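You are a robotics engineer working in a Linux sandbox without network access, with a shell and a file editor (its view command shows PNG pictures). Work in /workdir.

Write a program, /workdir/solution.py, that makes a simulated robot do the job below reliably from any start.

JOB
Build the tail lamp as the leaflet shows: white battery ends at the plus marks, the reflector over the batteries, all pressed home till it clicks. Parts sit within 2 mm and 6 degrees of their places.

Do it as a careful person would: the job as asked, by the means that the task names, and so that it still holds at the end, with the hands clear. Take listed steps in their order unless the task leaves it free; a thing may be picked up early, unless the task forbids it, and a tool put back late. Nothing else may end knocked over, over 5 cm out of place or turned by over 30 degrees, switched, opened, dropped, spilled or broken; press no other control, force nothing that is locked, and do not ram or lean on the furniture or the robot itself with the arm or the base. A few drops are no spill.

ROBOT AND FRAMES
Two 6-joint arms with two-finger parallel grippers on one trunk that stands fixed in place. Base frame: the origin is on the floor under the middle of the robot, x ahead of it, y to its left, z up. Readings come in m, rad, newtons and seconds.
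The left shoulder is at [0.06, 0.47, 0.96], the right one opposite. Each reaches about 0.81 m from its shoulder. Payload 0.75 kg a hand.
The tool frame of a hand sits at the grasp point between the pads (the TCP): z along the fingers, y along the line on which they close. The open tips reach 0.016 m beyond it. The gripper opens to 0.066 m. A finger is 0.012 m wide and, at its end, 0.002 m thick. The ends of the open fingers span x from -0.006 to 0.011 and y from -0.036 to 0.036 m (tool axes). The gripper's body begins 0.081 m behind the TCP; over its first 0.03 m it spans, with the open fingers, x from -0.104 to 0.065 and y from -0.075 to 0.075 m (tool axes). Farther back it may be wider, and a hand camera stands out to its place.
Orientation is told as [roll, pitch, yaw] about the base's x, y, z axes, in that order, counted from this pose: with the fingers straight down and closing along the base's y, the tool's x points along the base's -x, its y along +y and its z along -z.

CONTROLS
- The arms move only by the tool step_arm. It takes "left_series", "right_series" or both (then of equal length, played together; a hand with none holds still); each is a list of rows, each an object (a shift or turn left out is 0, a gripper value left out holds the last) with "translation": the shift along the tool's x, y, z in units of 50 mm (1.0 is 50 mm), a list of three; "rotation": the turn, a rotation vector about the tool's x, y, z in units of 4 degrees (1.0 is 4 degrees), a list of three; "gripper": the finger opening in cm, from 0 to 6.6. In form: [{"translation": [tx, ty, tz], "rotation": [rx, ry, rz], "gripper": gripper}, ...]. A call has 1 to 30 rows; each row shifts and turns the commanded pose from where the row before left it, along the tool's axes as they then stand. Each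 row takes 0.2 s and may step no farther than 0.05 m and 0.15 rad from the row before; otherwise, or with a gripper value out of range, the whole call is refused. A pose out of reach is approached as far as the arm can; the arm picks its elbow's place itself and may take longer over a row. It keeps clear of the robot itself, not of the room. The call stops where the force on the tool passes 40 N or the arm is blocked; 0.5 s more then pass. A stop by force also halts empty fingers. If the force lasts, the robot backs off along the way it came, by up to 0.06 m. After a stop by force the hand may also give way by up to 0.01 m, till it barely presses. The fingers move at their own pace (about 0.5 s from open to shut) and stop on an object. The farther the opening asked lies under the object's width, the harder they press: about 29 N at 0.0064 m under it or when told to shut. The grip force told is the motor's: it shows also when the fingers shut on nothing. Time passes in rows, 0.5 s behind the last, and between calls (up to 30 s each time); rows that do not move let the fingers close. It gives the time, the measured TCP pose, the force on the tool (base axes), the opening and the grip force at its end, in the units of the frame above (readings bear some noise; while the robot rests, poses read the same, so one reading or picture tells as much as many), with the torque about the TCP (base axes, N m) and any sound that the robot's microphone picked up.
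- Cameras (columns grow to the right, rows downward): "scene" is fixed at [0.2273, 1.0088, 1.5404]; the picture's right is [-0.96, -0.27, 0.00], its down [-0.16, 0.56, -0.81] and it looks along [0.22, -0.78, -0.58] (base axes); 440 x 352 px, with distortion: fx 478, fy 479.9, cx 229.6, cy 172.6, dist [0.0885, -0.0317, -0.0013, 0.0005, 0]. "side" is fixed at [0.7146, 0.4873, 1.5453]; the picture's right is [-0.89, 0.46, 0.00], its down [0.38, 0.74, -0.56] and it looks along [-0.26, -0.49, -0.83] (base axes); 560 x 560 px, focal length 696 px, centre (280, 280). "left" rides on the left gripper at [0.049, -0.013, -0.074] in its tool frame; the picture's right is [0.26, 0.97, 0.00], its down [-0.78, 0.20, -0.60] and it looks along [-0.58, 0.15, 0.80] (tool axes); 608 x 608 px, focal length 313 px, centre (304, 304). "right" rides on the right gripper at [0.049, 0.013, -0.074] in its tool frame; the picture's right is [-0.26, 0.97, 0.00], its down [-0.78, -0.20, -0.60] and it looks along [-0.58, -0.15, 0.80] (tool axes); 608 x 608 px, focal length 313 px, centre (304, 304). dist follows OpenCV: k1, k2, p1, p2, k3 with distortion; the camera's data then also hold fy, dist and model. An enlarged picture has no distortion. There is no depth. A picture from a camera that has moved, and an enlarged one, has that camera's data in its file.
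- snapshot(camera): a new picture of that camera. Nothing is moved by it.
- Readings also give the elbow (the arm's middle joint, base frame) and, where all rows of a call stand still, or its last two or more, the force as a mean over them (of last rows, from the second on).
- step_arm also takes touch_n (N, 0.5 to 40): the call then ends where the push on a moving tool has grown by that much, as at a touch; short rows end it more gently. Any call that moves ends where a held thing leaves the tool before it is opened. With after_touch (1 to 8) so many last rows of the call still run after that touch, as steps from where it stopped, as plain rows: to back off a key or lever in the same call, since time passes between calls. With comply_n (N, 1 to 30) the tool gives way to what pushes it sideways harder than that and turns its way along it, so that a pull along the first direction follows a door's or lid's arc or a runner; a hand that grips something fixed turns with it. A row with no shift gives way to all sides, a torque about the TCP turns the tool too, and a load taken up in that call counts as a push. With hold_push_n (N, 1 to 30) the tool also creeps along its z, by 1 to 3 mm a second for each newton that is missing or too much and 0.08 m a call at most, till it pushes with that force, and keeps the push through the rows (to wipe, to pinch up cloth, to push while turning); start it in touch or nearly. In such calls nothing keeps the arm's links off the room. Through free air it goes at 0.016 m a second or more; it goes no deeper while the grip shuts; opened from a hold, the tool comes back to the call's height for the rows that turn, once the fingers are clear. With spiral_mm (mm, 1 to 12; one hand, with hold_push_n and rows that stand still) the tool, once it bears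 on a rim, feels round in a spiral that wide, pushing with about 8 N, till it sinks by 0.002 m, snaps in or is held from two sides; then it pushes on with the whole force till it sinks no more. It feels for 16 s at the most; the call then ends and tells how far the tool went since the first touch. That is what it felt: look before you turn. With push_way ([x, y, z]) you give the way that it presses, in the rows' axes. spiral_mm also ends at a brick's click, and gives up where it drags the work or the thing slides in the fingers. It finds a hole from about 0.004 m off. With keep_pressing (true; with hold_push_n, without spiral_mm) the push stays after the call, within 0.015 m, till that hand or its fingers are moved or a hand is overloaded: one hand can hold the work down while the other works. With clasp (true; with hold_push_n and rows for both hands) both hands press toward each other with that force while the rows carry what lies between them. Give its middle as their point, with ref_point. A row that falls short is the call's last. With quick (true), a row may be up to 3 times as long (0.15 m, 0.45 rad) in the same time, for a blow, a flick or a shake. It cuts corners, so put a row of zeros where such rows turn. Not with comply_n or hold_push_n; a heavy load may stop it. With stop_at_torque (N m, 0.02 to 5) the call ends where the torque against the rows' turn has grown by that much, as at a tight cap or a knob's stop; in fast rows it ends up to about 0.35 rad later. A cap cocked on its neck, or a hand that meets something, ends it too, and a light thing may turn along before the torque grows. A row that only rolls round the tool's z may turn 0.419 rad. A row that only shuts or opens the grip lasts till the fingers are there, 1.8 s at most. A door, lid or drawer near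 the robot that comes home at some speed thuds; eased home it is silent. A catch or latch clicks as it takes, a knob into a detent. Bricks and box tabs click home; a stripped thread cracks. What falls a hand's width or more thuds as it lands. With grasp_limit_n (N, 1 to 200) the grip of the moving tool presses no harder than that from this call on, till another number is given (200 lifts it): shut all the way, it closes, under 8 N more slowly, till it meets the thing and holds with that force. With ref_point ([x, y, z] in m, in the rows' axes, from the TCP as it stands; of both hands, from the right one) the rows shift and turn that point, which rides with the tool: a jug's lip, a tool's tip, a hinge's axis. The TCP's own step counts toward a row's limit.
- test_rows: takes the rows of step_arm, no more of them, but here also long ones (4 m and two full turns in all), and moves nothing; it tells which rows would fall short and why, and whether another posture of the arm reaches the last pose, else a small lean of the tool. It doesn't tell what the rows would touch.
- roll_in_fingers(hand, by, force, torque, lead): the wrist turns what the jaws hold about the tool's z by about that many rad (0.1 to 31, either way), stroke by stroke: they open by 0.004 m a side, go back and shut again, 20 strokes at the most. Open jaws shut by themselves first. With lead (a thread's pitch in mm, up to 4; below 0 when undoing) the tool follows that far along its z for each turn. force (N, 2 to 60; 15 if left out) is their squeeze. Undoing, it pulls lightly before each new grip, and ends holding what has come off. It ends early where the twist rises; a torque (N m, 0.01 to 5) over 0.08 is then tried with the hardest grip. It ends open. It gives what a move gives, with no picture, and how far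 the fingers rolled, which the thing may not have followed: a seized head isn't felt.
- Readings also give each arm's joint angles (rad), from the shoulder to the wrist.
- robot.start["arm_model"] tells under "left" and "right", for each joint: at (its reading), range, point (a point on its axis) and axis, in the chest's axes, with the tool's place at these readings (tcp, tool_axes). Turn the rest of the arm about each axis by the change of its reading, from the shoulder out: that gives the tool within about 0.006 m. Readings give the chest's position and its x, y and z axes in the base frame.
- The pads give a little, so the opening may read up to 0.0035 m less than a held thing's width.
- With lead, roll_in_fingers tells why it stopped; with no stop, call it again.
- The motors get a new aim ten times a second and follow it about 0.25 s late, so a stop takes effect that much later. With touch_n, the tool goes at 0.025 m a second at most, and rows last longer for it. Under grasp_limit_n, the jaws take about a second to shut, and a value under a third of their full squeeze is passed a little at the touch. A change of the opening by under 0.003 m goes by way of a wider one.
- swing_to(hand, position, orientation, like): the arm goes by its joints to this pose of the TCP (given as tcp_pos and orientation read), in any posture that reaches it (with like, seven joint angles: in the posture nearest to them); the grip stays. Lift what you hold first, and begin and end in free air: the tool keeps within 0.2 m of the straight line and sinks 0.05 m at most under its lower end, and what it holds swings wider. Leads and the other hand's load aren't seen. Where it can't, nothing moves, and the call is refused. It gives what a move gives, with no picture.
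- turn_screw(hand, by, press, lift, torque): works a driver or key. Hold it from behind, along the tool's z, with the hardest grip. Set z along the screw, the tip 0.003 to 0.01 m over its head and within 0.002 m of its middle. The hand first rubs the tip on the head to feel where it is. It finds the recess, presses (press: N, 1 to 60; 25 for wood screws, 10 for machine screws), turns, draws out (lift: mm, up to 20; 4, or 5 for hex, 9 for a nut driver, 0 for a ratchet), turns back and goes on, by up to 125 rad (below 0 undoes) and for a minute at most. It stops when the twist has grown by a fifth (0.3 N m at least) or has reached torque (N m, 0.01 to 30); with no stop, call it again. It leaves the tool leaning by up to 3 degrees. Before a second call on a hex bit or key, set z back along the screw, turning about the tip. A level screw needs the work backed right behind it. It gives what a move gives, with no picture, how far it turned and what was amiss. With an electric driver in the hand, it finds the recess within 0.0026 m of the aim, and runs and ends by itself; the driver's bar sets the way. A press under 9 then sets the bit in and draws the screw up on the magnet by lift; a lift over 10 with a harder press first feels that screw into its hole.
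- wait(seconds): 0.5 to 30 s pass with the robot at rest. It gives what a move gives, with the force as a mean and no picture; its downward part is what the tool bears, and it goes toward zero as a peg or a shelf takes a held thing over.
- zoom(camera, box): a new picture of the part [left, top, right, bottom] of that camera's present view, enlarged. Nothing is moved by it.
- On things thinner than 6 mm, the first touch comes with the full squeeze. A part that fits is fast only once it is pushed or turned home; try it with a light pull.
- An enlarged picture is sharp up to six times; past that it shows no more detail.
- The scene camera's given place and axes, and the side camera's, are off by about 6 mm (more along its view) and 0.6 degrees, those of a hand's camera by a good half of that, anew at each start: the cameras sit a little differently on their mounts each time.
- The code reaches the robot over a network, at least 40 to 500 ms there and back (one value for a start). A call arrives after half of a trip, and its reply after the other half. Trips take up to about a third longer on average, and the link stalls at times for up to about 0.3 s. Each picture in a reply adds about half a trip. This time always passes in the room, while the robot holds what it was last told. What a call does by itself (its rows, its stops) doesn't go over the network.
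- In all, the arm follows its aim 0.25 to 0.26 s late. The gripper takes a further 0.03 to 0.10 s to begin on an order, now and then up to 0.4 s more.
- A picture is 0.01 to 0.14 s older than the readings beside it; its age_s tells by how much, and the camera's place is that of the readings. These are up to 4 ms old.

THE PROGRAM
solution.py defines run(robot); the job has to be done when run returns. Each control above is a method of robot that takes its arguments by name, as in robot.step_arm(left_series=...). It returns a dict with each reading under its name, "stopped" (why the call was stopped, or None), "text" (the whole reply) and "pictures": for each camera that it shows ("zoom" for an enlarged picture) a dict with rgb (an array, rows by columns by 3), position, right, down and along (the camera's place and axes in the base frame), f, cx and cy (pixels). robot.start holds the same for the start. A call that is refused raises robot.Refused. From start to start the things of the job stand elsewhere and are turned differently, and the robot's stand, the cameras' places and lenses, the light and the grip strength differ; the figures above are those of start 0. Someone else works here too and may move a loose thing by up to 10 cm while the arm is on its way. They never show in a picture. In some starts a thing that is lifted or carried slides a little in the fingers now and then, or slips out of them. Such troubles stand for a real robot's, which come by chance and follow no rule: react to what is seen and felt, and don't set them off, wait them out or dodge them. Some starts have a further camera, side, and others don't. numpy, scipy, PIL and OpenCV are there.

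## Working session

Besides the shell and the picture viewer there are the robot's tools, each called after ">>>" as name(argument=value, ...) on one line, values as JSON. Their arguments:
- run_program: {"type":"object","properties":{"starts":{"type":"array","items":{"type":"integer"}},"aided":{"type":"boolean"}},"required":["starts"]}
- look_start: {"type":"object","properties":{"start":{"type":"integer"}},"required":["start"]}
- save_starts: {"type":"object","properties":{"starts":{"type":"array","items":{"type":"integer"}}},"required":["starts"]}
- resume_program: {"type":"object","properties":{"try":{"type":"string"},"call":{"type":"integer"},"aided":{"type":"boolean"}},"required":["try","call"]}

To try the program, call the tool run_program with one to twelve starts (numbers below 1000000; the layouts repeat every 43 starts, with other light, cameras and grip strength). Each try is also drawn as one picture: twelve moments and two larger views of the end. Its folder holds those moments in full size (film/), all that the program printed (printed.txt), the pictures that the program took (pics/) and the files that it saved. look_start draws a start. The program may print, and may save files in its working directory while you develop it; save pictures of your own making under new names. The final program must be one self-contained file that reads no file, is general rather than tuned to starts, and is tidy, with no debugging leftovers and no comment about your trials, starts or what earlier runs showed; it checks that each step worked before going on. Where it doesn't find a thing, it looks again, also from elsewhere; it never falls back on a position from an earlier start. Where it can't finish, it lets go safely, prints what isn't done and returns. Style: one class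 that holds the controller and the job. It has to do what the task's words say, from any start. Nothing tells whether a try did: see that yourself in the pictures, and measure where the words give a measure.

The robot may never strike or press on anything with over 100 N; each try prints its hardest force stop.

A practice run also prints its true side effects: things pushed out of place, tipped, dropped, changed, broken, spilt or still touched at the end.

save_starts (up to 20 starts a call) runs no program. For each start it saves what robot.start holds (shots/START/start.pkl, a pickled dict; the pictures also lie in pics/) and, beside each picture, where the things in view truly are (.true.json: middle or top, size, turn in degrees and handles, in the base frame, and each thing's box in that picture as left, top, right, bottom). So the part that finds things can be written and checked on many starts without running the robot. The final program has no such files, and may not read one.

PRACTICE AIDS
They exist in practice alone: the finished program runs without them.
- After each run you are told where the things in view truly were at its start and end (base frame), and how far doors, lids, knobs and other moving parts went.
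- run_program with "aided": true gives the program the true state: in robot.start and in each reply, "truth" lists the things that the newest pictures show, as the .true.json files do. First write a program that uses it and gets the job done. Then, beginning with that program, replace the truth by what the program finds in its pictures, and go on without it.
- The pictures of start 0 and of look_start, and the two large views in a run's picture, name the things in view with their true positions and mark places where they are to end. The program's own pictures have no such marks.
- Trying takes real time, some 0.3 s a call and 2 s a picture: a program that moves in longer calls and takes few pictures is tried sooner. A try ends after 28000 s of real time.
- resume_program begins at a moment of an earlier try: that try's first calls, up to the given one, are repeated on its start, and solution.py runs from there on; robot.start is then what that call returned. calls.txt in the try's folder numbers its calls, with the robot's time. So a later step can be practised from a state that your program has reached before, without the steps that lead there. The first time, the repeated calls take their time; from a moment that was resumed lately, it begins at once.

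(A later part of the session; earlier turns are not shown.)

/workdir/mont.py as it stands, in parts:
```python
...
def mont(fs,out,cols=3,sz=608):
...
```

```bash
cd /workdir; python3 -c "import matplotlib; print(matplotlib.__version__)"; pip list 2>/dev/null | head -30; cat > kin.py <<'E'
import numpy as np
from scipy.spatial.transform import Rotation as Rot
R0=np.diag([-1.,1,-1])
def Rof(o): return Rot.from_euler('xyz',o).as_matrix()@R0
def oof(R): return Rot.from_matrix(R@R0).as_euler('xyz')
J=[0,1,3,4,5,6]
class Kin:
    def __init__(s,m,chest):
        s.at=np.array(m['at'])[J]; s.pt=np.array(m['point'])[J]+chest; ax=np.array(m['axis'])[J]; s.ax=ax/np.linalg.norm(ax,axis=1)[:,None]
        s.tcp=np.array(m['tcp'])+chest; s.R=Rot.from_matrix(np.array(m['tool_axes']).T).as_matrix()
    def fk(s,q,jac=False):
        R=np.eye(3); t=np.zeros(3); A=[];P=[]
        for j in range(6):
            A.append(R@s.ax[j]); P.append(R@s.pt[j]+t)
            Q=Rot.from_rotvec(s.ax[j]*(q[j]-s.at[j])).as_matrix()
            t=t+R@(s.pt[j]-Q@s.pt[j]); R=R@Q
        p=R@s.tcp+t; Rr=R@s.R
        if not jac: return p,Rr
        A=np.array(A);P=np.array(P)
        return p,Rr,np.vstack([np.cross(A,p-P).T,A.T])
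    def ik(s,p,R,q):
        q=np.array(q,float)
        for i in range(30):
            a,B,Jm=s.fk(q,True)
            e=np.r_[p-a,Rot.from_matrix(R@B.T).as_rotvec()]
            q+=np.linalg.solve(Jm,e)
            if np.abs(e).max()<1e-8: break
        return q
E
cat > an1.py <<'E'
import pickle,numpy as np
from kin import *
np.set_printoptions(precision=1,suppress=True,linewidth=200)
m,log=pickle.load(open('runs/005_start16/log.pkl','rb'))
K=Kin(m['left'],np.array([0,0,0.96]))
pq=None
for tag,P,R,r in log:
    q=np.array(r['left_joint angles'])[J]
    c=K.ik(P,R,q)
    p,Rr=K.fk(q)
    q2=K.ik(np.array(r['left_tcp_pos']),Rof(r['left_orientation']),q)
    print(tag,(p-r['left_tcp_pos'])*1e3,Rot.from_matrix(Rr@Rof(r['left_orientation']).T).as_rotvec()*1e3,'c-q',(c-q2)*1e3,'dq',(q2-pq)*1e3 if pq is not None else '')
    pq=q2
E
python3 an1.py
```

```text
sw [ 0.1  0.4 -0.4] [ 1.1 -0.3 -0.1] c-q [-1.7 -6.9 -8.3 -0.3 -6.8  7.6] dq 
wait [-0.  -0.1  0.1] [-0.1  0.4 -1.1] c-q [ -1.5 -10.1  -9.6   1.   -3.8   5.1] dq [-0.2  3.2  1.3 -1.4 -3.   2.4]
wait [ 0.3 -0.4  0.7] [-1.7 -0.9 -1.1] c-q [ -1.6 -10.9  -8.5   1.   -4.2   5. ] dq [ 0.1  0.8 -1.1  0.   0.3  0.1]
wait [ 0.1 -0.1 -0.3] [-0.1  0.4 -1.1] c-q [ -1.6 -11.4  -7.7   1.   -4.5   5.1] dq [-0.   0.4 -0.8 -0.   0.4 -0. ]
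ax0 [ 0.4 -0.1  0.5] [-1.3 -1.  -1.1] c-q [ -5.2  -9.1 -13.7   0.7  -3.6   1.6] dq [ 0.4  1.5 -0.9  0.4  2.1  0.2]
ax0 [-0.2 -0.2 -0.4] [ 1.   0.8 -1.1] c-q [ -7.3  -9.9 -14.5   0.7  -2.   -0.4] dq [-1.2  4.7 -6.2 -0.   1.6 -1.2]
ax0 [-0.4 -0.3 -0.1] [ 1.   0.9 -2.1] c-q [ -7.2  -9.6 -14.5   0.7  -2.2  -4.3] dq [-3.3  3.6 -7.   0.   3.4  0.7]
ax0 [ 0.1 -0.2  0.3] [-0.6 -0.3 -1.1] c-q [ -7.3  -9.1 -13.9   0.8  -3.4  -4.5] dq [-3.1  3.4 -7.8 -0.1  4.3 -3. ]
ax0 [-0.2 -0.1 -0. ] [-0.7 -0.2 -1.1] c-q [ -5.1  -9.3 -13.4   0.9  -3.6  -2.3] dq [-5.4  4.1 -7.6 -0.2  3.5 -5.3]
ax0 [0.2 0.1 0.1] [ 0.5 -0.8  0.9] c-q [ -4.7 -10.  -14.   -0.4  -0.9  -1.4] dq [-3.5  4.6 -6.7  1.3  0.5 -4. ]
ax0 [0.  0.2 0.1] [ 0.5 -0.8  0.9] c-q [ -1.4 -14.6  -5.6  -0.4  -4.6   1.9] dq [-0.2  0.6 -1.2 -0.   0.5 -0.2]
ax0 [-0.2  0.5  0.1] [0.5 1.2 0.9] c-q [  1.1 -18.9   2.2   1.3  -6.9   3.6] dq [ 0.7  0.3 -0.6 -1.7 -1.   1.5]
ax0 [ 0.2 -0.   0.4] [-0.2  0.5  0.9] c-q [  4.4 -21.9   3.5   1.3  -5.2   6.9] dq [-0.1 -0.9  5.8 -0.  -4.9 -0.1]
ax0 [-0.2  0.3 -0.1] [0.4 0.3 2. ] c-q [  8.1 -26.1   2.5   0.7  -5.6   9.9] dq [-0.5  0.4  8.   0.6 -2.8  0.1]
ax0 [-0.3  0.2  0.1] [1.8 1.1 1. ] c-q [  7.5 -29.1   2.2   0.4  -3.7   9.6] dq [ 3.7 -0.9  7.3  0.3 -5.   3.6]
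ax0 [ 0.   0.4 -0.2] [-1.  -0.5  0.1] c-q [  6.9 -34.5   3.9   0.9  -7.1   6.8] dq [ 3.9  1.6  5.2 -0.5  0.4  6. ]
ax0 [-0.2 -0.1 -0.4] [-0.1  0.  -0.9] c-q [  7.1 -36.6   3.3   0.8  -4.5   7. ] dq [ 3.1 -1.7  7.4  0.1 -5.7  3. ]
ax0 [-0.   0.1  0.3] [-0.2  0.5 -0.9] c-q [  4.8 -34.6   0.6   1.2  -4.6   4.5] dq [ 5.6 -5.7  9.5 -0.5 -3.   5.8]
ax0 [-0.1 -0.5  0.2] [-0.9 -0.2 -0.9] c-q [  5.1 -35.3  -0.9   1.1  -2.4   4.9] dq [ 3.  -3.   8.2  0.1 -5.2  2.9]
ax0 [-0.6  0.2 -0.6] [ 1.5  1.5 -0.9] c-q [  5.2 -35.5   0.9   1.   -3.9   5.1] dq [ 3.2 -3.5  4.9  0.1 -1.4  3.1]
ax0 [ 0.6 -0.2  0.2] [-1.4 -1.6  1.1] c-q [  5.5 -35.9   0.6   0.2  -2.5   7.7] dq [ 3.  -3.3  6.9  0.7 -4.4  0.7]
ax0 [ 0.1 -0.1 -0.1] [0.5 0.9 2.1] c-q [  6.1 -35.3   1.4   1.2  -1.9   7.8] dq [ 2.7 -4.2  5.7 -1.  -3.6  3.2]
ax0 [-0.3  0.4 -0.6] [2.1 2.1 2.1] c-q [  2.7 -31.3  -5.9   1.2   1.4   4.5] dq [ 0.  -0.4  0.8  0.  -0.3  0. ]
ax0 [ 0.1 -0.   0.2] [-0.7 -0.5  2.1] c-q [ -0.5 -27.9 -11.7   0.8   1.    1.4] dq [-0.   0.3 -0.8  0.4  3.3 -0.3]
ax0 [ 0.  -0.  -0.1] [0.9 0.7 2.1] c-q [ -3.7 -22.6 -18.2   0.8   2.2  -1.8] dq [-0.1 -1.6 -0.1 -0.   1.7 -0.1]
ax0 [-0.1  0.5 -0.2] [1.1 0.2 1.1] c-q [ -7.2 -20.1 -19.2   0.2   1.5  -3.9] dq [ 0.2  1.2 -5.8  0.7  3.7 -1.1]
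ax0 [-0.5 -0.3 -0.1] [-0.2 -0.2 -0.9] c-q [ -8.  -16.3 -15.3   0.7  -3.4  -4. ] dq [ -2.5  -0.1 -10.6  -0.5   7.9  -3.2]
ax0 [-0.4  0.1 -0.1] [-0.8  0.6 -0. ] c-q [ -8.3 -13.3  -8.9   1.8  -5.8  -5. ] dq [ -2.9   0.7 -13.3  -1.1   5.5  -2.3]
ax1 [-0.  -0.4  0.4] [-2.   0.2 -0.1] c-q [ -8.  -17.5  -1.1   2.2  -6.5  -5.9] dq [-2.9 -0.5  0.9 -0.4 -3.2 -1.7]
ax1 [0.2 0.2 0.4] [-0.5 -0.5  0.9] c-q [ -5.3 -22.8   3.5   0.6  -7.1  -2.4] dq [-5.3  0.6  3.9  1.6 -3.3 -6.1]
ax1 [0.  0.1 0.1] [-0.2  0.4  1. ] c-q [ -6.6 -26.8   2.6   1.2  -4.4  -3. ] dq [-1.3 -0.8  9.5 -0.6 -6.5 -2. ]
ax1 [-0.3 -0.1 -0.2] [-0.1  1.   0. ] c-q [ -6.6 -31.    2.5   1.6  -3.7  -3.1] dq [-2.6 -0.5  8.6 -0.4 -4.5 -2.5]
ax1 [ 0.1  0.2 -0.4] [-0.2  1.2  1.1] c-q [ -6.4 -33.3   1.8   1.9  -5.7  -4. ] dq [-2.8 -2.4  9.1 -0.3 -1.7 -1.7]
ax1 [ 0.1 -0.1 -0.4] [-0.3  1.3  0.1] c-q [ -5.7 -34.    2.6   2.1  -5.7  -3.4] dq [-3.4 -3.9  7.6 -0.1 -3.7 -3.3]
ax1 [-0.  -0.1 -0.5] [1.2 2.6 0.1] c-q [ -2.8 -28.4  -7.3   2.1  -1.5  -0.5] dq [-0.2 -1.   1.5 -0.  -0.5 -0.2]
ax1 [ 0.1 -0.3  0.4] [-0.3  1.3  0.1] c-q [ -0.2 -23.5 -15.6   2.1   2.    2.2] dq [-0.  -0.2 -0.1  0.   0.2 -0. ]
ax1 [0.1 0.  0.2] [-0.7  0.4  0.1] c-q [  2.3 -19.9 -15.5   1.5   0.4   4.9] dq [ 0.1  1.1 -8.6  0.6  5.3 -0.1]
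ax1 [ 0.   0.1 -0.2] [-1.5  1.2  1. ] c-q [  4.4 -14.9 -14.    2.8  -1.2   5.2] dq [  0.5  -0.2 -10.   -1.3   5.4   2.2]
ax1 [-0.3 -0.1  0.4] [-0.6 -0.3 -1.1] c-q [  6.6 -11.3 -11.7   0.8  -3.3   6.4] dq [  0.3   1.1 -10.9   2.    6.    1.4]
ax1 [ 0.1 -0.1 -0. ] [-0.9 -0.3 -1.1] c-q [  5.3  -8.4 -13.9   1.   -1.3   4.9] dq [ 3.9  1.9 -6.5 -0.2  1.8  4. ]
ax1 [-0.3 -0.3 -0.1] [-0.   0.3  0.9] c-q [  6.8  -9.  -16.5   1.    1.9   6.5] dq [ 1.   5.4 -6.2  0.   0.7  1. ]
ax1 [0.4 0.3 0.3] [0.  0.2 0.9] c-q [  4.6  -5.9 -20.2   0.9   2.5   4.3] dq [ 4.8  1.7 -5.1  0.1  3.3  4.7]
ax1 [-0.1 -0.1 -0.1] [ 0.   0.2 -1.1] c-q [  6.4  -7.4 -18.9   0.9   2.7   6.1] dq [  0.7   6.4 -10.2   0.    3.8   0.7]
ax1 [-0.2 -0.6  0.1] [-0.7 -0.5 -1.1] c-q [  5.6  -8.3 -19.8   0.8   4.5   5.4] dq [ 3.3  5.8 -8.1  0.1  2.3  3.2]
ax1 [-0.2  0.1 -0.2] [ 1.1  0.1 -0.1] c-q [  6.5  -8.6 -18.5   0.    4.2   6.6] dq [  1.6   5.2 -10.4   0.7   4.4   1.3]
ax1 [ 0.3 -0.2  0.4] [-1.4 -1.2 -1.1] c-q [  4.4 -11.5 -14.    0.6   2.    4.2] dq [  4.6   8.  -13.6  -0.6   6.4   4.8]
ax1 [ 0.3 -0.1 -0.1] [-1.2  0.2 -1.1] c-q [  1.4 -17.3  -3.    1.7  -1.2   0.8] dq [ 0.5  0.8 -1.9 -1.1 -0.9  1. ]
ax1 [ 0.1  0.3 -0.3] [ 2.1  0.1 -1.1] c-q [ -0.4 -21.6  -1.7  -0.8   1.3   0.1] dq [-0.7 -0.7  7.8  2.4 -6.6 -1.8]
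ax1 [ 0.1  0.1 -0.5] [ 0.9  0.7 -1. ] c-q [ -3.1 -26.3  -3.3   0.7   1.1  -3.2] dq [ 0.2 -0.2 10.6 -1.4 -3.8  0.8]
ax1 [-0.   0.2 -0.6] [0.6 0.4 1.1] c-q [ -5.5 -31.7  -3.2   0.6  -0.1  -3.5] dq [-0.1  0.4  8.8  0.  -2.8 -2.2]
ax1 [ 0.  -0.4 -0.6] [-0.6 -0.9 -1.9] c-q [ -7.4 -34.2  -1.1   0.3  -2.5  -5.1] dq [-0.7 -2.4  6.7  0.4 -1.6 -0.9]
ax1 [ 0.2 -0.3  0.3] [-1.1 -0.7 -0.9] c-q [ -6.5 -33.4  -1.2   0.8  -0.4  -5.6] dq [-3.4 -5.6  8.8 -0.5 -6.  -2.1]
ax2 [-0.1  0.   0.2] [ 0.5  0.5 -0.9] c-q [ -6.3 -32.5  -4.3   0.8   1.8  -5.4] dq [-0.2 -4.   1.3 -0.   2.7 -0.2]
ax2 [ 0.2 -0.1 -0.1] [ 0.6  0.1 -0.9] c-q [ -5.5 -33.3  -7.5   0.3   1.6  -3.3] dq [-0.8 -2.3  1.3  0.5  5.2 -2.1]
ax2 [0.1 0.3 0.1] [ 1.  -0.1 -0.8] c-q [ -5.8 -35.6  -8.   -0.1   1.5  -3.3] dq [ 0.3 -0.8 -1.5  0.4  5.1  0. ]
ax2 [ 0.5 -0.3  0.7] [-0.6 -1.3 -0.8] c-q [ -5.6 -34.7 -10.2  -0.1   3.   -3.1] dq [-0.2 -3.9  0.3 -0.   3.6 -0.2]
ax2 [ 0.6 -0.2  0.3] [-1.4 -0.8 -0.7] c-q [ -6.2 -34.4 -11.4   0.9  -0.6  -4.1] dq [ 0.6 -3.4 -0.9 -1.   8.6  1. ]
ax2 [ 0.2 -0.4  0.1] [-0.2 -1.5 -1.8] c-q [ -4.9 -33.  -13.4  -0.5   1.6  -3.2] dq [-1.3 -4.3 -0.1  1.4  2.8 -0.8]
ax2 [ 0.2 -0.3 -0.1] [ 0.2 -0.7 -0.8] c-q [ -5.1 -29.5 -11.4  -0.1  -1.   -2.6] dq [ 0.2 -0.5  0.1 -0.4 -2.4 -0.6]
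ax2 [-0.1 -0.2  0.2] [ 0.5 -1.4 -0.9] c-q [ -4.5 -26.9  -7.8  -0.9  -1.5  -1.7] dq [-0.7  0.4 -1.6  0.8 -4.6 -0.9]
ax2 [-0.2 -0.1  0.2] [-0.5 -0.5 -1. ] c-q [ -5.  -24.5  -4.9   0.5  -2.   -3. ] dq [ 0.5  0.6 -0.9 -1.4 -4.5  1.3]
ax2 [-0.3 -0.   0.3] [-0.4 -0.6 -1.1] c-q [ -4.8 -21.8  -2.6   0.4  -2.   -2.9] dq [-0.2  0.3 -0.3  0.1 -5.  -0.2]
ax2 [-0.3 -0.4  0.2] [ 0.7  0.3 -1.1] c-q [ -4.4 -16.7  -3.9   0.5   0.6  -2.5] dq [-0.4 -2.   3.2 -0.1 -7.6 -0.3]
ax2 [-0.1 -0.8  0.3] [-0.5 -2.1 -1.2] c-q [ -3.8 -14.1  -1.6  -0.9  -2.8  -1.3] dq [-0.6  0.5 -0.5  1.4 -1.5 -1.2]
ax2 [ 0.2  0.4 -0.1] [ 0.2 -1.   0.8] c-q [ -3.9 -11.9  -0.7  -0.3  -1.7  -1.7] dq [ 0.2  0.9  0.9 -0.6 -6.   0.4]
ax2 [ 0.6 -0.2  0.1] [-1.  -1.5  0.8] c-q [-4.  -8.5 -1.8  0.1 -1.1 -2. ] dq [ 0.1 -0.2  2.9 -0.4 -5.6  0.3]
ax2 [ 0.2  0.  -0.4] [1.  0.5 0.8] c-q [-3.8 -6.1 -3.6  0.4  1.1 -2. ] dq [-0.2  0.8  3.5 -0.4 -7.1  0. ]
ax2 [ 0.2  0.5 -0.6] [2.6 1.8 0.8] c-q [-4.3 -6.4 -3.9  0.4  1.7 -2.5] dq [ 0.5  3.5  2.   0.  -5.4  0.4]
ax2 [ 0.4 -0.2  0.6] [-2.5 -2.7 -0.2] c-q [-3.7 -8.2 -1.4  0.1 -1.9 -2.7] dq [-0.6  5.  -0.9  0.4 -1.3  0.2]
ax2 [ 0.5 -0.1  0.2] [-1.4 -0.2 -0.2] c-q [-4.5 -9.8 -2.1  1.5 -1.  -4.1] dq [ 0.7  4.9  2.4 -1.4 -5.7  1.4]
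ax2 [ 0.2  0.3 -0.1] [ 1.  -0.4 -0.2] c-q [ -3.8 -13.1  -4.5  -0.3   3.4  -2.6] dq [-0.7  0.   0.8  1.8  0.5 -1.6]
ax2 [-0.1  0.  -0. ] [ 1.1  1.1 -1.2] c-q [ -3.4 -15.8  -7.5   0.9   6.1  -3.7] dq [-0.4 -0.5  1.4 -1.2  2.1  1.2]
ax2 [0.1 0.1 0. ] [ 2.   0.2 -1.1] c-q [ -3.3 -18.8  -9.6  -0.6   6.4  -2.9] dq [-0.1 -0.2  0.5  1.5  4.6 -0.9]
ax2 [ 0.1 -0.1  0. ] [-0.4 -0.6 -1.1] c-q [ -3.5 -22.9  -9.7   0.4   6.2  -3.5] dq [ 0.2  0.9 -1.6 -1.   5.1  0.7]
ax2 [-0.1 -0.4 -0.3] [-1.1  1.6 -0.1] c-q [ -3.6 -24.8 -12.8   0.9   9.   -3.8] dq [ 0.1 -1.3  1.4 -0.5  2.2  0.3]
ax2 [-0.4 -0.1 -0.3] [-0.4  1.4  0. ] c-q [ -3.3 -28.8 -12.7   0.2   7.3  -3.1] dq [-0.2  0.9 -1.9  0.8  6.6 -0.7]
rot0 [ 0.1 -0.4  0.2] [-1.7 -1.3  0.9] c-q [ -0.1 -22.9 -19.6  -2.6   5.2   5.4] dq [-0.1 -0.  -3.8 -5.7 16.5 -1.6]
rot0 [ 0.1 -0.1  0.2] [-0.1  0.4 -0.2] c-q [  2.5 -16.  -19.9  -3.6   4.7   6.3] dq [  0.5  -0.9 -10.4  -7.2  15.    5.7]
rot0 [-0.  -0.5  0.2] [-2.3  0.8 -0.2] c-q [  5.5 -10.3 -19.3  -2.7   5.6   6.8] dq [ -0.    0.4 -11.4  -8.9  13.6   5.9]
rot0 [ 0.1 -0.2 -0.2] [-0.9  0.3  0.9] c-q [  8.6  -6.5 -19.6  -7.    5.8   9.7] dq [ -0.    2.5 -10.6  -3.6  14.3   3.2]
rot0 [-0.   0.4 -0.2] [0.1 1.2 0.7] c-q [  4.9 -13.4  -7.2   1.   -3.2   2.7] dq [ 0.7  0.7 -1.5 -0.1 -5.5  0.9]
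rot0 [-0.3 -0.2 -0.1] [ 1.1  0.7 -1.4] c-q [  1.5 -18.4   1.3   0.9  -7.   -3.7] dq [  0.4  -1.1   2.3   8.2 -10.7  -0. ]
rot0 [-0.6 -0.  -0.3] [ 0.5 -1.  -1.1] c-q [ -0.9 -26.    1.7  -1.9  -5.9   0.3] dq [ -0.7   1.6  10.4  11.  -15.5 -10.6]
rot0 [ 0.3  0.4 -0.3] [ 0.5 -0.4 -0.9] c-q [ -4.1 -30.9  -3.5  -0.1  -1.2  -3.8] dq [  0.1  -1.1  15.9   6.6 -19.1  -2.8]
rot0 [ 0.6 -0.  -0.1] [ 1.2 -1.1  1.3] c-q [ -6.9 -33.5  -0.9   4.5   0.4  -4.8] dq [ -0.3  -3.2   8.    4.  -15.9  -6.1]
rot0 [0.7 0.3 0.3] [-1.  -0.3 -0.4] c-q [ -7.4 -38.1   7.6   6.5 -10.1  -7.2] dq [-2.7 -1.1  2.   6.8 -3.7 -5. ]
rot0 [-0.6 -0.5 -0.1] [-1.6  0.2  1.1] c-q [ -6.9 -34.8   0.3   5.5  -4.8  -6.3] dq [ -3.7  -9.   17.7  10.  -19.6  -8.6]
rot0 [-0.2 -0.5  0. ] [-0.  -0.1  0.6] c-q [ -6.2 -32.3  -1.6   6.2  -2.7  -7. ] dq [ -3.9  -8.1  12.3   8.5 -16.2  -7.2]
rot0 [ 1.  -0.2  0.8] [-2.2 -1.9  1.6] c-q [ -3.3 -26.  -12.5  -3.1   3.5   1.6] dq [ 0.3 -0.7  0.5  0.   8.  -0.6]
rot0 [ 0.8 -0.2  0.7] [-1.5 -0.9  0.4] c-q [  0.1 -20.1 -16.2  -5.7   0.8   8.1] dq [-0.2 -0.3 -6.7 -6.4 16.8  1.1]
rot0 [ 0.6 -0.1  0.3] [-1.2 -0.9  1.6] c-q [  3.4 -14.1 -17.6  -4.6  -0.1   7.8] dq [-0.2 -0.2 -9.1 -9.9 15.2  7.7]
rot0 [0.3 0.4 0.1] [ 0.1 -0.2  0.3] c-q [  6.5  -8.9 -22.5  -4.6   7.7   8.8] dq [ 0.1  0.6 -5.6 -8.6  6.6  6.2]
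rot1 [ 0.4  0.9 -0.7] [ 2.2  1.2 -0.8] c-q [  1.9  -6.2 -21.3   3.8   5.9  -1.5] dq [ 0.7  2.  -9.7  2.3 13.1  1.6]
rot1 [0.5 0.7 0. ] [ 0.8 -0.5  0.7] c-q [ -1.7  -5.4 -22.    1.8   8.4  -3.9] dq [-0.3  4.  -7.9 12.5  9.1 -6. ]
rot1 [ 0.3  0.5 -0.2] [ 1.3 -0.2  0.9] c-q [ -5.   -9.7 -15.1  -1.9  -0.7  -3.3] dq [ -0.6   9.2 -15.4  14.   20.6  -8.8]
rot1 [ 0.2 -0.1 -0.7] [-0.3 -0.5 -1.1] c-q [ -7.2  -7.7 -20.2   7.    3.9  -7. ] dq [-1.7  2.9 -3.5  1.2  7.  -4.3]
rot1 [ 0.3 -0.1  0.2] [-0.6 -1.3 -1.3] c-q [ -3.3 -14.3  -6.9  -3.6  -8.6   1.1] dq [-0.   1.7 -4.7  0.5  0.8 -0.1]
rot1 [-0.3 -0.2  0.1] [ 1.6  0.4 -1.5] c-q [  1.7 -18.    0.   -7.   -6.9  10.2] dq [ -1.1  -1.2   1.7  -7.  -13.3  -0.9]
rot1 [-0.3 -0.1 -0.3] [ 1.3  1.5 -0.7] c-q [  5.  -22.1  -3.2  -4.3   0.2   9.4] dq [  0.6  -0.6  11.7 -13.1 -18.5   9.3]
rot1 [0.3 0.2 0.1] [-0.2 -1.4  0.3] c-q [  7.2 -29.    3.8  -5.4  -5.5   9.9] dq [ 1.7  2.2  1.4 -9.6 -5.7  8.1]
rot1 [0.3 0.3 0.1] [ 1.3 -0.1  0.5] c-q [  8.9 -32.4   1.2  -8.2  -5.1   9.9] dq [  2.2  -1.2  10.9  -8.  -11.7   9. ]
rot1 [-0.2  0.1  0.1] [-1.3  1.  -0.4] c-q [  6.1 -34.3  -0.2  -2.4  -2.5   2.9] dq [  6.8  -2.6   9.8 -16.8 -13.8  16.1]
rot1 [-0.3 -0.4 -0.2] [-1.7  0.7 -1.1] c-q [  8.7 -30.5  -4.8  -6.6  -0.5   9.3] dq [  1.4  -8.2  12.8  -7.  -13.1   3.1]
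rot1 [0.1 0.1 0.2] [0.1 0.9 0.2] c-q [  6.9 -33.1  -2.   -6.2  -0.3   4. ] dq [  5.9  -1.8   5.3 -11.9 -11.1  15.1]
rot1 [ 0.1  0.3 -0.1] [1.  0.5 0.4] c-q [  3.  -28.3 -10.6   4.3   0.2  -2.9] dq [-0.1 -0.4  0.5  1.  10.5 -2.8]
rot1 [0.1 0.1 0.1] [ 0.1 -1.2  0.1] c-q [ -0.5 -24.8 -12.9   3.7  -1.6  -4.6] dq [-0.5  0.9 -6.  11.9 12.8 -7.8]
rot1 [ 0.3 -0.3 -0.1] [-0.9 -0.  -0.8] c-q [ -4.9 -18.7 -16.4   4.4   0.2 -11. ] dq [ 0.4 -1.6 -4.8 10.3  9.4 -2.8]
rot1 [0.4 0.2 0. ] [1.7 1.  0. ] c-q [ -7.2 -13.9 -20.5   2.4   5.7  -8.2] dq [ -1.6  -0.2  -4.2  12.9   5.7 -11.8]
rot2 [ 0.3  0.3 -0.5] [ 0.5 -0.4  0.1] c-q [ -7.1 -14.4 -15.9   2.   -1.2   4.5] dq [-0.2  0.5 -4.6  0.4  6.9 -0.4]
rot2 [ 0.4  0.2 -0.1] [-0.4  0.8 -1.9] c-q [ -7.6 -14.8 -13.7   3.6  -4.1  -0.7] dq [ 0.6  0.4 -2.2 -1.6  2.8 17.3]
rot2 [ 0.   0.3 -0.2] [0.5 1.2 1. ] c-q [ -7.1 -14.8 -13.3   3.4   0.5   4.1] dq [-0.5 -0.1 -0.4  0.2 -4.5  7.5]
rot2 [ 0.1  0.1 -0.2] [-0.3 -0.1 -1. ] c-q [ -6.8 -15.2 -10.6   2.7  -3.2   3. ] dq [-0.3  0.5 -2.7  0.7  3.7 13.4]
rot2 [-0.1  0.1 -0.3] [-0.2 -0.2  1. ] c-q [ -6.5 -15.4  -9.8   2.7  -3.8  -8.9] dq [-0.3  0.2 -0.8 -0.   0.6 -0.3]
rot2 [ 0.2 -0.4  0.2] [-2.  -2.1 -2. ] c-q [ -6.1 -16.   -8.9   2.2  -4.8 -10.5] dq [ -0.4   0.5  -1.    0.6   1.  -10.6]
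rot2 [ 0.1 -0.3  0.2] [-0.2 -1.7 -1. ] c-q [ -5.8 -15.4  -9.9   1.3  -2.7  -6. ] dq [ -0.3  -0.6   1.    0.8  -2.1 -16.7]
rot2 [ 0.  -0.3  0.1] [-0.4 -0.5 -2. ] c-q [ -6.1 -15.  -10.2   2.5  -2.2  -9.1] dq [ 0.3 -0.4  0.3 -1.2 -0.5 -9.2]
rot2 [0.5 0.2 0.2] [-0.2 -0.4 -1. ] c-q [ -6.3 -15.4  -9.8   2.4   0.1  -9.5] dq [  0.3   0.4  -0.3   0.2  -2.2 -11.8]
rot2 [0.3 0.3 0.2] [ 0.8 -0.8 -0. ] c-q [ -5.8 -15.7  -9.2   1.3   1.4  -7.8] dq [ -0.5   0.3  -0.6   1.   -1.3 -14. ]
rot2 [-0.3  0.3  0.2] [-0.1  1.6 -0.1] c-q [ -5.8 -16.2  -8.    0.2  -5.6  -9.3] dq [ -0.    0.5  -1.2   1.2   6.9 -10.6]
rot2 [-0.5  0.3  0.2] [-0.4  2.  -0.1] c-q [ -5.7 -16.6  -7.3   0.6  -5.9  -7.6] dq [ -0.2   0.4  -0.7  -0.5   0.3 -13.9]
rot2 [-0.2 -0.3  0.7] [-2.   0.7 -0.1] c-q [ -5.5 -16.8  -7.    0.7  -6.    4.8] dq [-0.2  0.2 -0.3 -0.   0.2 -0.2]
rot2 [-0.4 -0.3  0.6] [-1.8  0.5 -1.1] c-q [ -5.  -17.   -6.2   0.3  -6.6   6.6] dq [-0.5  0.2 -0.8  0.4  0.6 10.4]
rot2 [-0.2 -0.6  0.6] [-1.1  0.9 -0.1] c-q [ -5.  -15.3  -9.3   0.2  -2.4   7.8] dq [-0.  -1.7  3.1  0.1 -4.2 11. ]
rot2 [0.3 0.  0.5] [-1.3 -0.7  1.8] c-q [ -4.2 -16.4  -7.1  -1.    2.3   8.4] dq [-0.9  1.1 -2.2  1.3 -4.7 11.6]Traceback (most recent call last):
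  File "<string>", line 1, in <module>
    import matplotlib; print(matplotlib.__version__)
    ^^^^^^^^^^^^^^^^^
ModuleNotFoundError: No module named 'matplotlib'
```

```bash
cd /workdir; cat > an2.py <<'E'
import pickle,numpy as np
from kin import *
np.set_printoptions(precision=2,suppress=True,linewidth=200)
m,log=pickle.load(open('runs/005_start16/log.pkl','rb'))
K=Kin(m['left'],np.array([0,0,0.96]))
E=[];T=[]
for tag,P,R,r in log:
    q=np.array(r['left_joint angles'])[J]
    c=K.ik(P,R,q)
    q2=K.ik(np.array(r['left_tcp_pos']),Rof(r['left_orientation']),q); q2=(q+q2)/2
    p,Rr,Jm=K.fk(q,True)
    E.append(c-q2); T.append(Jm.T@np.r_[r['left_force'],r['left_wrist_torque']])
E=np.array(E);T=np.array(T)
for j in range(6):
    a,b=np.polyfit(E[:,j],T[:,j],1)
    print(j,'kp',-a,'centre',-b/a*1e3,'res',np.std(T[:,j]-a*E[:,j]-b),'range',T[:,j].min(),T[:,j].max(),np.percentile(E[:,j],[3,97])*1e3)
for e,t in list(zip(E,T))[:40]: print(e*1e3,t)
E
python3 an2.py; python3 -c "
import cv2,scipy,numpy;print(cv2.__version__,scipy.__version__,numpy.__version__)"
```

```text
0 kp 36.172430183794255 centre -0.25476496877487764 res 0.25389497318540727 range -0.7551013174362251 0.7473290649814287 [-7.65  7.62]
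1 kp -1.512254687655903 centre -181.45695867291025 res 0.7978388730392242 range -1.8370852614009767 1.7029708997026958 [-35.87  -6.92]
2 kp 271.31289327262454 centre -7.529629458124337 res 1.0484761264175395 range -3.6308182053739895 3.5337099267099403 [-20.09   3.23]
3 kp -8.168124340483322 centre -0.5211623397192964 res 0.14689845866105908 range -0.3615197220935817 0.28587274839281823 [-6.55  4.96]
4 kp -91.53117288065579 centre -0.712928232090785 res 1.3789733823048362 range -2.525947963030499 2.0700330229126913 [-7.43  6.85]
5 kp 9.661888664592404 centre 0.6784145003925331 res 0.038668809428962836 range -0.12652029641913992 0.13043969455122975 [-8.69  9.57]
[-1.59 -7.06 -8.78  0.18 -6.54  7.49] [-0.24 -0.45  1.09 -0.11  1.02 -0.06]
[ -1.5  -10.18  -9.41   0.86  -4.07   5.78] [-0.31 -0.35  1.56 -0.13  1.36 -0.05]
[ -1.55 -10.59  -7.85   0.86  -4.22   5.73] [ 0.08  0.36  1.92  0.01  1.34 -0.03]
[ -1.53 -11.81  -7.46   0.86  -4.39   5.75] [ 0.03 -0.01  1.59 -0.04  1.22 -0.08]
[ -4.96  -8.76 -13.43   0.67  -3.37   2.42] [-0.14  0.96  2.99 -0.06  1.73 -0.01]
[ -7.59 -10.74 -13.78   0.69  -2.54  -0.21] [0.23 1.05 3.29 0.08 1.96 0.01]
[ -7.66 -10.17 -13.82   0.67  -3.07  -3.77] [0.31 0.78 3.14 0.19 1.95 0.09]
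[ -7.3   -8.96 -13.54   0.72  -3.55  -3.93] [0.15 1.14 3.37 0.14 1.99 0.1 ]
[ -5.27  -9.09 -13.91   0.8   -3.05  -1.93] [0.14 0.92 3.09 0.16 1.86 0.13]
[ -4.69  -9.94 -13.82   0.14  -1.03  -2.06] [0.55 0.45 3.01 0.27 2.03 0.08]
[ -1.45 -14.22  -6.     0.15  -4.56   1.18] [-0.34  0.47  1.8  -0.04  1.13  0.04]
[  1.37 -18.32   1.47   1.    -7.3    3.6 ] [-0.14 -0.64 -1.16 -0.04 -0.53 -0.02]
[  4.61 -21.78   4.18   1.    -6.05   6.84] [-0.76 -0.65 -2.23 -0.33 -1.35 -0.05]
[  8.06 -25.86   1.71   0.69  -5.31   8.97] [-0.5  -0.54 -2.46 -0.22 -1.58 -0.04]
[  7.42 -29.28   2.53   0.54  -4.93   8.89] [-0.14 -0.16 -2.23 -0.14 -1.53 -0.11]
[  7.19 -33.88   2.33   0.8   -5.71   7.11] [-0.18  0.05 -2.9  -0.1  -2.11 -0.05]
[  6.92 -36.8    2.97   0.73  -3.94   7.36] [ 0.02 -0.32 -3.01 -0.09 -2.05 -0.12]
[  4.91 -34.18   0.51   0.97  -4.99   5.24] [-0.05 -0.33 -3.31 -0.11 -2.23 -0.07]
[  4.69 -35.42  -0.35   0.9   -2.4    5.06] [ 0.03  0.39 -2.7  -0.01 -2.11 -0.04]
[  4.89 -35.88   0.36   0.84  -4.16   5.29] [-0.12  0.02 -3.04 -0.13 -2.17 -0.08]
[  5.7  -35.87   1.01   0.47  -1.92   7.26] [-0.32  0.06 -2.93 -0.19 -2.11 -0.07]
[  6.19 -35.93   2.21   0.96  -2.55   7.  ] [-0.34 -0.17 -2.96 -0.17 -2.03 -0.08]
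[  2.84 -32.08  -5.73   0.96   0.54   3.65] [-0.08  0.12 -2.22 -0.08 -1.65 -0.06]
[ -0.46 -27.55 -11.93   0.75   1.31   0.47] [-0.17  1.32  0.84 -0.07  0.02  0.01]
[ -3.7  -23.06 -17.53   0.75   1.42  -2.76] [0.31 1.2  1.69 0.2  0.68 0.1 ]
[ -7.08 -19.96 -19.87   0.42   1.56  -4.49] [-0.2   1.63  2.52 -0.01  1.12  0.07]
[ -8.61 -16.16 -15.84   0.69  -2.86  -4.17] [0.17 0.8  2.43 0.1  1.4  0.05]
[ -8.41 -12.75 -10.04   1.22  -5.06  -4.77] [0.37 0.81 2.81 0.23 1.68 0.1 ]
[ -8.02 -17.28  -0.83   1.44  -6.34  -5.5 ] [ 0.13 -0.41 -0.6   0.16 -0.23  0.09]
[ -4.95 -22.32   3.31   0.64  -7.06  -2.55] [ 0.02 -1.11 -2.38  0.07 -1.24  0.08]
[ -6.42 -26.65   2.6    0.94  -4.61  -3.15] [ 0.4  -0.29 -2.35  0.23 -1.52  0.09]
[ -6.72 -31.12   2.29   1.16  -3.62  -3.03] [ 0.46  0.11 -2.29  0.28 -1.66  0.08]
[ -5.97 -33.61   1.66   1.29  -5.49  -3.81] [ 0.36  0.1  -2.9   0.29 -2.08  0.12]
[ -5.42 -34.8    3.21   1.37  -5.86  -2.8 ] [ 0.45 -0.07 -3.1   0.27 -2.17  0.12]
[ -2.65 -29.64  -5.89   1.37  -2.91  -0.04] [ 0.26  1.01 -0.51  0.1  -0.85  0.03]
[ -0.01 -23.88 -14.27   1.37   0.7    2.6 ] [-0.11  1.7   1.57 -0.03  0.38 -0.  ]
[  2.54 -19.73 -15.43   1.1    0.31   5.27] [-0.52  1.27  2.29 -0.22  1.09 -0.05]
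[  4.87 -14.87 -14.48   1.75  -0.58   5.76] [-0.47  0.91  2.56 -0.21  1.44 -0.09]
[  6.28 -10.68 -12.13   0.74  -3.26   6.63] [-0.25  0.99  3.02 -0.18  1.83 -0.09]
[  5.4   -8.32 -14.06   0.86  -0.79   5.69] [ 0.06  0.95  3.08 -0.09  1.83 -0.09]
4.12.0 1.16.1 2.3.5
```

```bash
cd /workdir; cat >> an2.py <<'E'
print('-----')
F=np.array([r['left_force'] for _,_,_,r in log]);W=np.array([r['left_wrist_torque'] for _,_,_,r in log])
A=np.c_[E,np.ones(len(E))]
M=np.linalg.lstsq(A,np.c_[F,W],rcond=None)[0]
print(M.T); print((A@M-np.c_[F,W]).std(0))
print(Jm)
print(Jm.T@M[:6].T)
kp=np.array([43,265,227,10.4,37.1,10.4])
print('exact',-np.linalg.inv(Jm.T)@np.diag(kp))
print('pos',-np.linalg.pinv(Jm[:3].T)@np.diag(kp))
E
python3 an2.py | sed -n '/-----/,$p'
```

```text
-----
[[  89.79 -212.82  480.22  -26.31  332.44   -4.17   -0.03]
 [  15.3   274.18 -614.44   88.26 -440.64   51.54    0.05]
 [  -8.58  219.84  121.72  -18.7    38.49   -6.95    4.88]
 [  -0.19    1.21    7.41    5.97   -0.53   -0.18    0.09]
 [   0.52    0.63    5.39   -5.46   -2.16    0.89    0.05]
 [  -3.04   -0.08    0.93   -8.72   -0.12   -9.7     0.01]]
[1.05 1.25 0.56 0.05 0.04 0.03]
[[-0.38 -0.08 -0.21 -0.14 -0.12  0.  ]
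 [-0.3   0.1   0.27 -0.11  0.16  0.  ]
 [-0.   -0.48 -0.26  0.    0.    0.  ]
 [ 0.    0.79  0.79 -0.54  0.79  0.01]
 [ 0.    0.62  0.62  0.69  0.62 -0.01]
 [-1.    0.   -0.    0.47 -0.    1.  ]]
[[ -35.45   -0.63   -0.59   -7.47    4.89   -3.99]
 [  -1.32  -59.4  -150.11   21.38  -91.57    9.32]
 [ -12.42   62.72 -289.03   35.48 -200.37   16.96]
 [ -15.21   -0.55    0.5   -17.17    0.64   -8.95]
 [  -8.53   71.53 -146.1    18.37 -111.81    9.01]
 [  -3.04   -0.05    0.9    -8.54   -0.14   -9.7 ]]
exact [[  69.88 -494.37  776.07    0.4   -57.73   16.69]
 [  54.79  630.54 -989.83    0.28   73.41   13.16]
 [  -0.    430.6   182.96    0.02  -90.19   -0.06]
 [ -10.94 -127.19  197.14    7.16  -43.57   -6.06]
 [  13.96  -99.89  154.49   -9.11  -34.21    7.67]
 [   0.35    0.24   -0.37   -0.23    0.09  -10.21]]
pos [[  61.95 -187.99  301.7     5.54   47.21    0.  ]
 [  48.58  240.23 -385.27    4.36  -60.26   -0.01]
 [   0.02  579.96  -48.35   -0.    -39.03   -0.  ]]
```

```bash
cd /workdir; cat > solution.py <<'E'
import numpy as np, cv2, pickle
from scipy.spatial.transform import Rotation as Rot
R0=np.diag([-1.,1,-1])
def Rof(o): return Rot.from_euler('xyz',o).as_matrix()@R0
def oof(R): return Rot.from_matrix(R@R0).as_euler('xyz')
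def proj(p,X):
    d=np.array(X)-p['position']; return np.array([p['cx']+p['f']*d@p['right']/(d@p['along']),p['cy']+p['f']*d@p['down']/(d@p['along'])])
def run(robot):
    s=robot.start
    T={t['name']:t for t in s['truth']}
    out=[]
    cam={}
    for h in('left','right'):
        p=s['pictures'][h]; R=Rof(s[h+'_orientation'])
        cam[h]=(R.T@(p['position']-s[h+'_tcp_pos']),R.T@np.c_[p['right'],p['down'],p['along']])
    def view(h,name,yaw,lean,dist,half,row=200,off=(0,0,0)):
        t=T[name]; c=np.array(t['centre'])+Rot.from_euler('z',t['yaw'],degrees=True).apply(off)
        R=Rot.from_euler('ZY',[yaw,-lean],degrees=True).as_matrix()@R0
        ray=np.array([0,(row-304)/313.3,1]); ray/=np.linalg.norm(ray)
        P=c-R@cam[h][1]@ray*dist-R@cam[h][0]+[0,0,0.008]
        if P[2]<0.815: print('low',name,yaw,lean,P); P[2]=0.815
        try:
            r=robot.swing_to(hand=h,position=list(P),orientation=list(oof(R)))
        except robot.Refused as e:
            print('ref',name,yaw,lean,e); return
        r=robot.wait(seconds=0.7)
        p=dict(position=np.array(r[h+'_tcp_pos'])+Rof(r[h+'_orientation'])@cam[h][0],f=313.3,cx=304,cy=304)
        p['right'],p['down'],p['along']=(Rof(r[h+'_orientation'])@cam[h][1]).T
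        u=proj(p,c); d=np.linalg.norm(c-p['position']); w=int(max(51,half/d*313))
        u=np.clip(u,w,608-w).astype(int)
        b=[int(u[0]-w),int(u[1]-w),int(u[0]+w),int(u[1]+w)]
        z=robot.zoom(camera=h,box=b); print(name,yaw,lean,b,r['stopped'])
        out.append((h,name,t,z['pictures']['zoom'],{k:v for k,v in r.items() if k not in('pictures','truth','text')}))
    r=robot.swing_to(hand='right',position=[0.25,-0.35,1.05],orientation=[0,0,0])
    for yaw,lean in [(-70,-15),(-70,25),(-20,20),(20,-15),(20,35),(-115,30),(-160,25),(110,10),(65,20)]:
        view('left','lamp base',yaw,lean,0.17,0.082)
    view('left','lamp base',-70,-15,0.16,0.045,off=(-0.028,0,0))
    view('left','lamp base',-70,-15,0.16,0.045,off=(0.028,0,0))
    view('left','lamp base',20,35,0.16,0.045,off=(-0.028,0,0))
    view('left','lamp base',20,35,0.16,0.045,off=(0.028,0,0))
    for yaw,lean in [(-62,-15),(-62,40),(28,35),(-20,20)]:
        view('left','circuit board',yaw,lean,0.16,0.04)
        view('left','red reflector',yaw,lean,0.16,0.047)
        view('left','white seal',yaw,lean,0.17,0.08)
        view('left','mirror block',yaw,lean,0.16,0.035)
    r=robot.swing_to(hand='left',position=[0.25,0.35,1.05],orientation=[0,0,0])
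    for yaw,lean in [(13,-15),(13,40),(103,35),(55,20)]:
        view('right','green battery',yaw,lean,0.16,0.065)
    for yaw,lean in [(50,0),(50,35),(0,30),(100,30),(140,20)]:
        view('right','red lens',yaw,lean,0.18,0.085)
    pickle.dump(out,open('views.pkl','wb'))
E
```

```text
(no output)
```

>>> run_program(starts=[16], aided=true)

```text
start 16: the program ran to its end; ended at 145 s after 112 calls; force stops 0; side effects: none; picture: runs/006_start16/film.png
truly, at the start (base frame, m): lamp base middle [0.326, 0.064, 0.749], turned 109.0 degrees; mirror block middle [0.469, 0.212, 0.745], turned -13.0 degrees; white seal middle [0.367, 0.263, 0.759], turned -62.0 degrees; green battery middle [0.322, -0.076, 0.757], turned -77.0 degrees; green battery middle [0.366, -0.066, 0.757], turned 103.0 degrees; circuit board middle [0.277, 0.253, 0.763], turned -62.0 degrees; red lens middle [0.502, -0.019, 0.753], turned -41.0 degrees; red reflector middle [0.307, 0.197, 0.761], turned -62.0 degrees; ribbed board middle [0.344, -0.071, 0.748], turned -77.0 degrees; dome nut middle [0.526, 0.433, 0.756], turned -90.0 degrees; ribbed board middle [0.335, 0.246, 0.749], turned -62.0 degrees; amber reflector middle [0.63, 0.433, 0.78], turned 0.0 degrees; pedal end plate middle [0.576, 0.465, 0.759], turned -90.0 degrees; dome nut middle [0.526, 0.497, 0.756], turned -90.0 degrees; peg board middle [0.608, 0.465, 0.752], turned -90.0 degrees; amber reflector middle [0.63, 0.497, 0.78], turned 0.0 degrees
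truly, at the end (base frame, m): lamp base middle [0.326, 0.064, 0.749], turned 109.0 degrees; mirror block middle [0.469, 0.212, 0.745], turned -13.0 degrees; white seal middle [0.367, 0.263, 0.759], turned -62.0 degrees; green battery middle [0.322, -0.076, 0.757], turned -77.0 degrees; green battery middle [0.366, -0.066, 0.757], turned 103.0 degrees; circuit board middle [0.277, 0.253, 0.763], turned -62.0 degrees; red lens middle [0.502, -0.019, 0.753], turned -41.0 degrees; red reflector middle [0.307, 0.197, 0.761], turned -62.0 degrees; ribbed board middle [0.344, -0.071, 0.748], turned -77.0 degrees; leaflet middle [0.699, 0.092, 0.873], turned -87.0 degrees; ribbed board middle [0.335, 0.246, 0.749], turned -62.0 degrees; dome nut middle [0.526, 0.433, 0.756], turned -90.0 degrees; dome nut middle [0.526, 0.497, 0.756], turned -90.0 degrees; pedal end plate middle [0.576, 0.465, 0.759], turned -90.0 degrees
lamp base -70 -15 [158, 64, 458, 364] None
lamp base -70 25 [158, 68, 458, 368] None
lamp base -20 20 [138, 56, 434, 352] None
lamp base 20 -15 [137, 52, 439, 354] None
lamp base 20 35 [129, 52, 441, 364] None
lamp base -115 30 [160, 61, 468, 369] None
lamp base -160 25 [167, 53, 467, 353] None
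lamp base 110 10 [155, 33, 463, 341] None
lamp base 65 20 [140, 35, 448, 343] None
lamp base -70 -15 [218, 128, 394, 304] None
lamp base -70 -15 [218, 127, 402, 311] None
lamp base 20 35 [192, 119, 376, 303] None
lamp base 20 35 [196, 114, 378, 296] None
circuit board -62 -15 [228, 131, 384, 287] None
red reflector -62 -15 [208, 124, 388, 304] None
white seal -62 -15 [158, 64, 456, 362] None
mirror block -62 -15 [244, 146, 380, 282] None
circuit board -62 40 [230, 118, 382, 270] None
red reflector -62 40 [216, 115, 390, 289] None
white seal -62 40 [172, 61, 456, 345] None
low mirror block -62 40 [0.4452779  0.25666768 0.81335605]
mirror block -62 40 [242, 139, 372, 269] None
circuit board 28 35 [221, 114, 377, 270] None
red reflector 28 35 [201, 104, 381, 284] None
white seal 28 35 [148, 55, 440, 347] None
mirror block 28 35 [222, 133, 356, 267] None
circuit board -20 20 [220, 121, 372, 273] None
red reflector -20 20 [199, 112, 377, 290] None
white seal -20 20 [157, 64, 445, 352] None
mirror block -20 20 [233, 149, 365, 281] None
green battery 13 -15 [190, 77, 444, 331] None
green battery 13 40 [194, 83, 450, 339] None
green battery 103 35 [164, 79, 414, 329] None
green battery 55 20 [186, 95, 442, 351] None
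ref red lens 50 0 it found no way there; nothing moved
red lens 50 35 [165, 72, 453, 360] None
red lens 0 30 [172, 56, 468, 352] None
red lens 100 30 [143, 65, 439, 361] None
ref red lens 140 20 it found no way there; nothing moved
```

```bash
cd /workdir; python3 -c "
import pickle,mont
V=pickle.load(open('runs/006_start16/views.pkl','rb'))
for i,v in enumerate(V): print(i,v[1],end='; ')
b=[v[3]['rgb'][...,::-1].copy() for v in V]
import numpy as np
g=lambda im:(255*(im/255.)**0.6).astype('uint8')
mont.mont([g(b[i]) for i in (0,1,3,4,5,7)],'v/a.png',3,608)
mont.mont([g(b[i]) for i in (9,10,11,12)],'v/b.png',2,900)
"
```

```text
0 lamp base; 1 lamp base; 2 lamp base; 3 lamp base; 4 lamp base; 5 lamp base; 6 lamp base; 7 lamp base; 8 lamp base; 9 lamp base; 10 lamp base; 11 lamp base; 12 lamp base; 13 circuit board; 14 red reflector; 15 white seal; 16 mirror block; 17 circuit board; 18 red reflector; 19 white seal; 20 mirror block; 21 circuit board; 22 red reflector; 23 white seal; 24 mirror block; 25 circuit board; 26 red reflector; 27 white seal; 28 mirror block; 29 green battery; 30 green battery; 31 green battery; 32 green battery; 33 red lens; 34 red lens; 35 red lens; 
```

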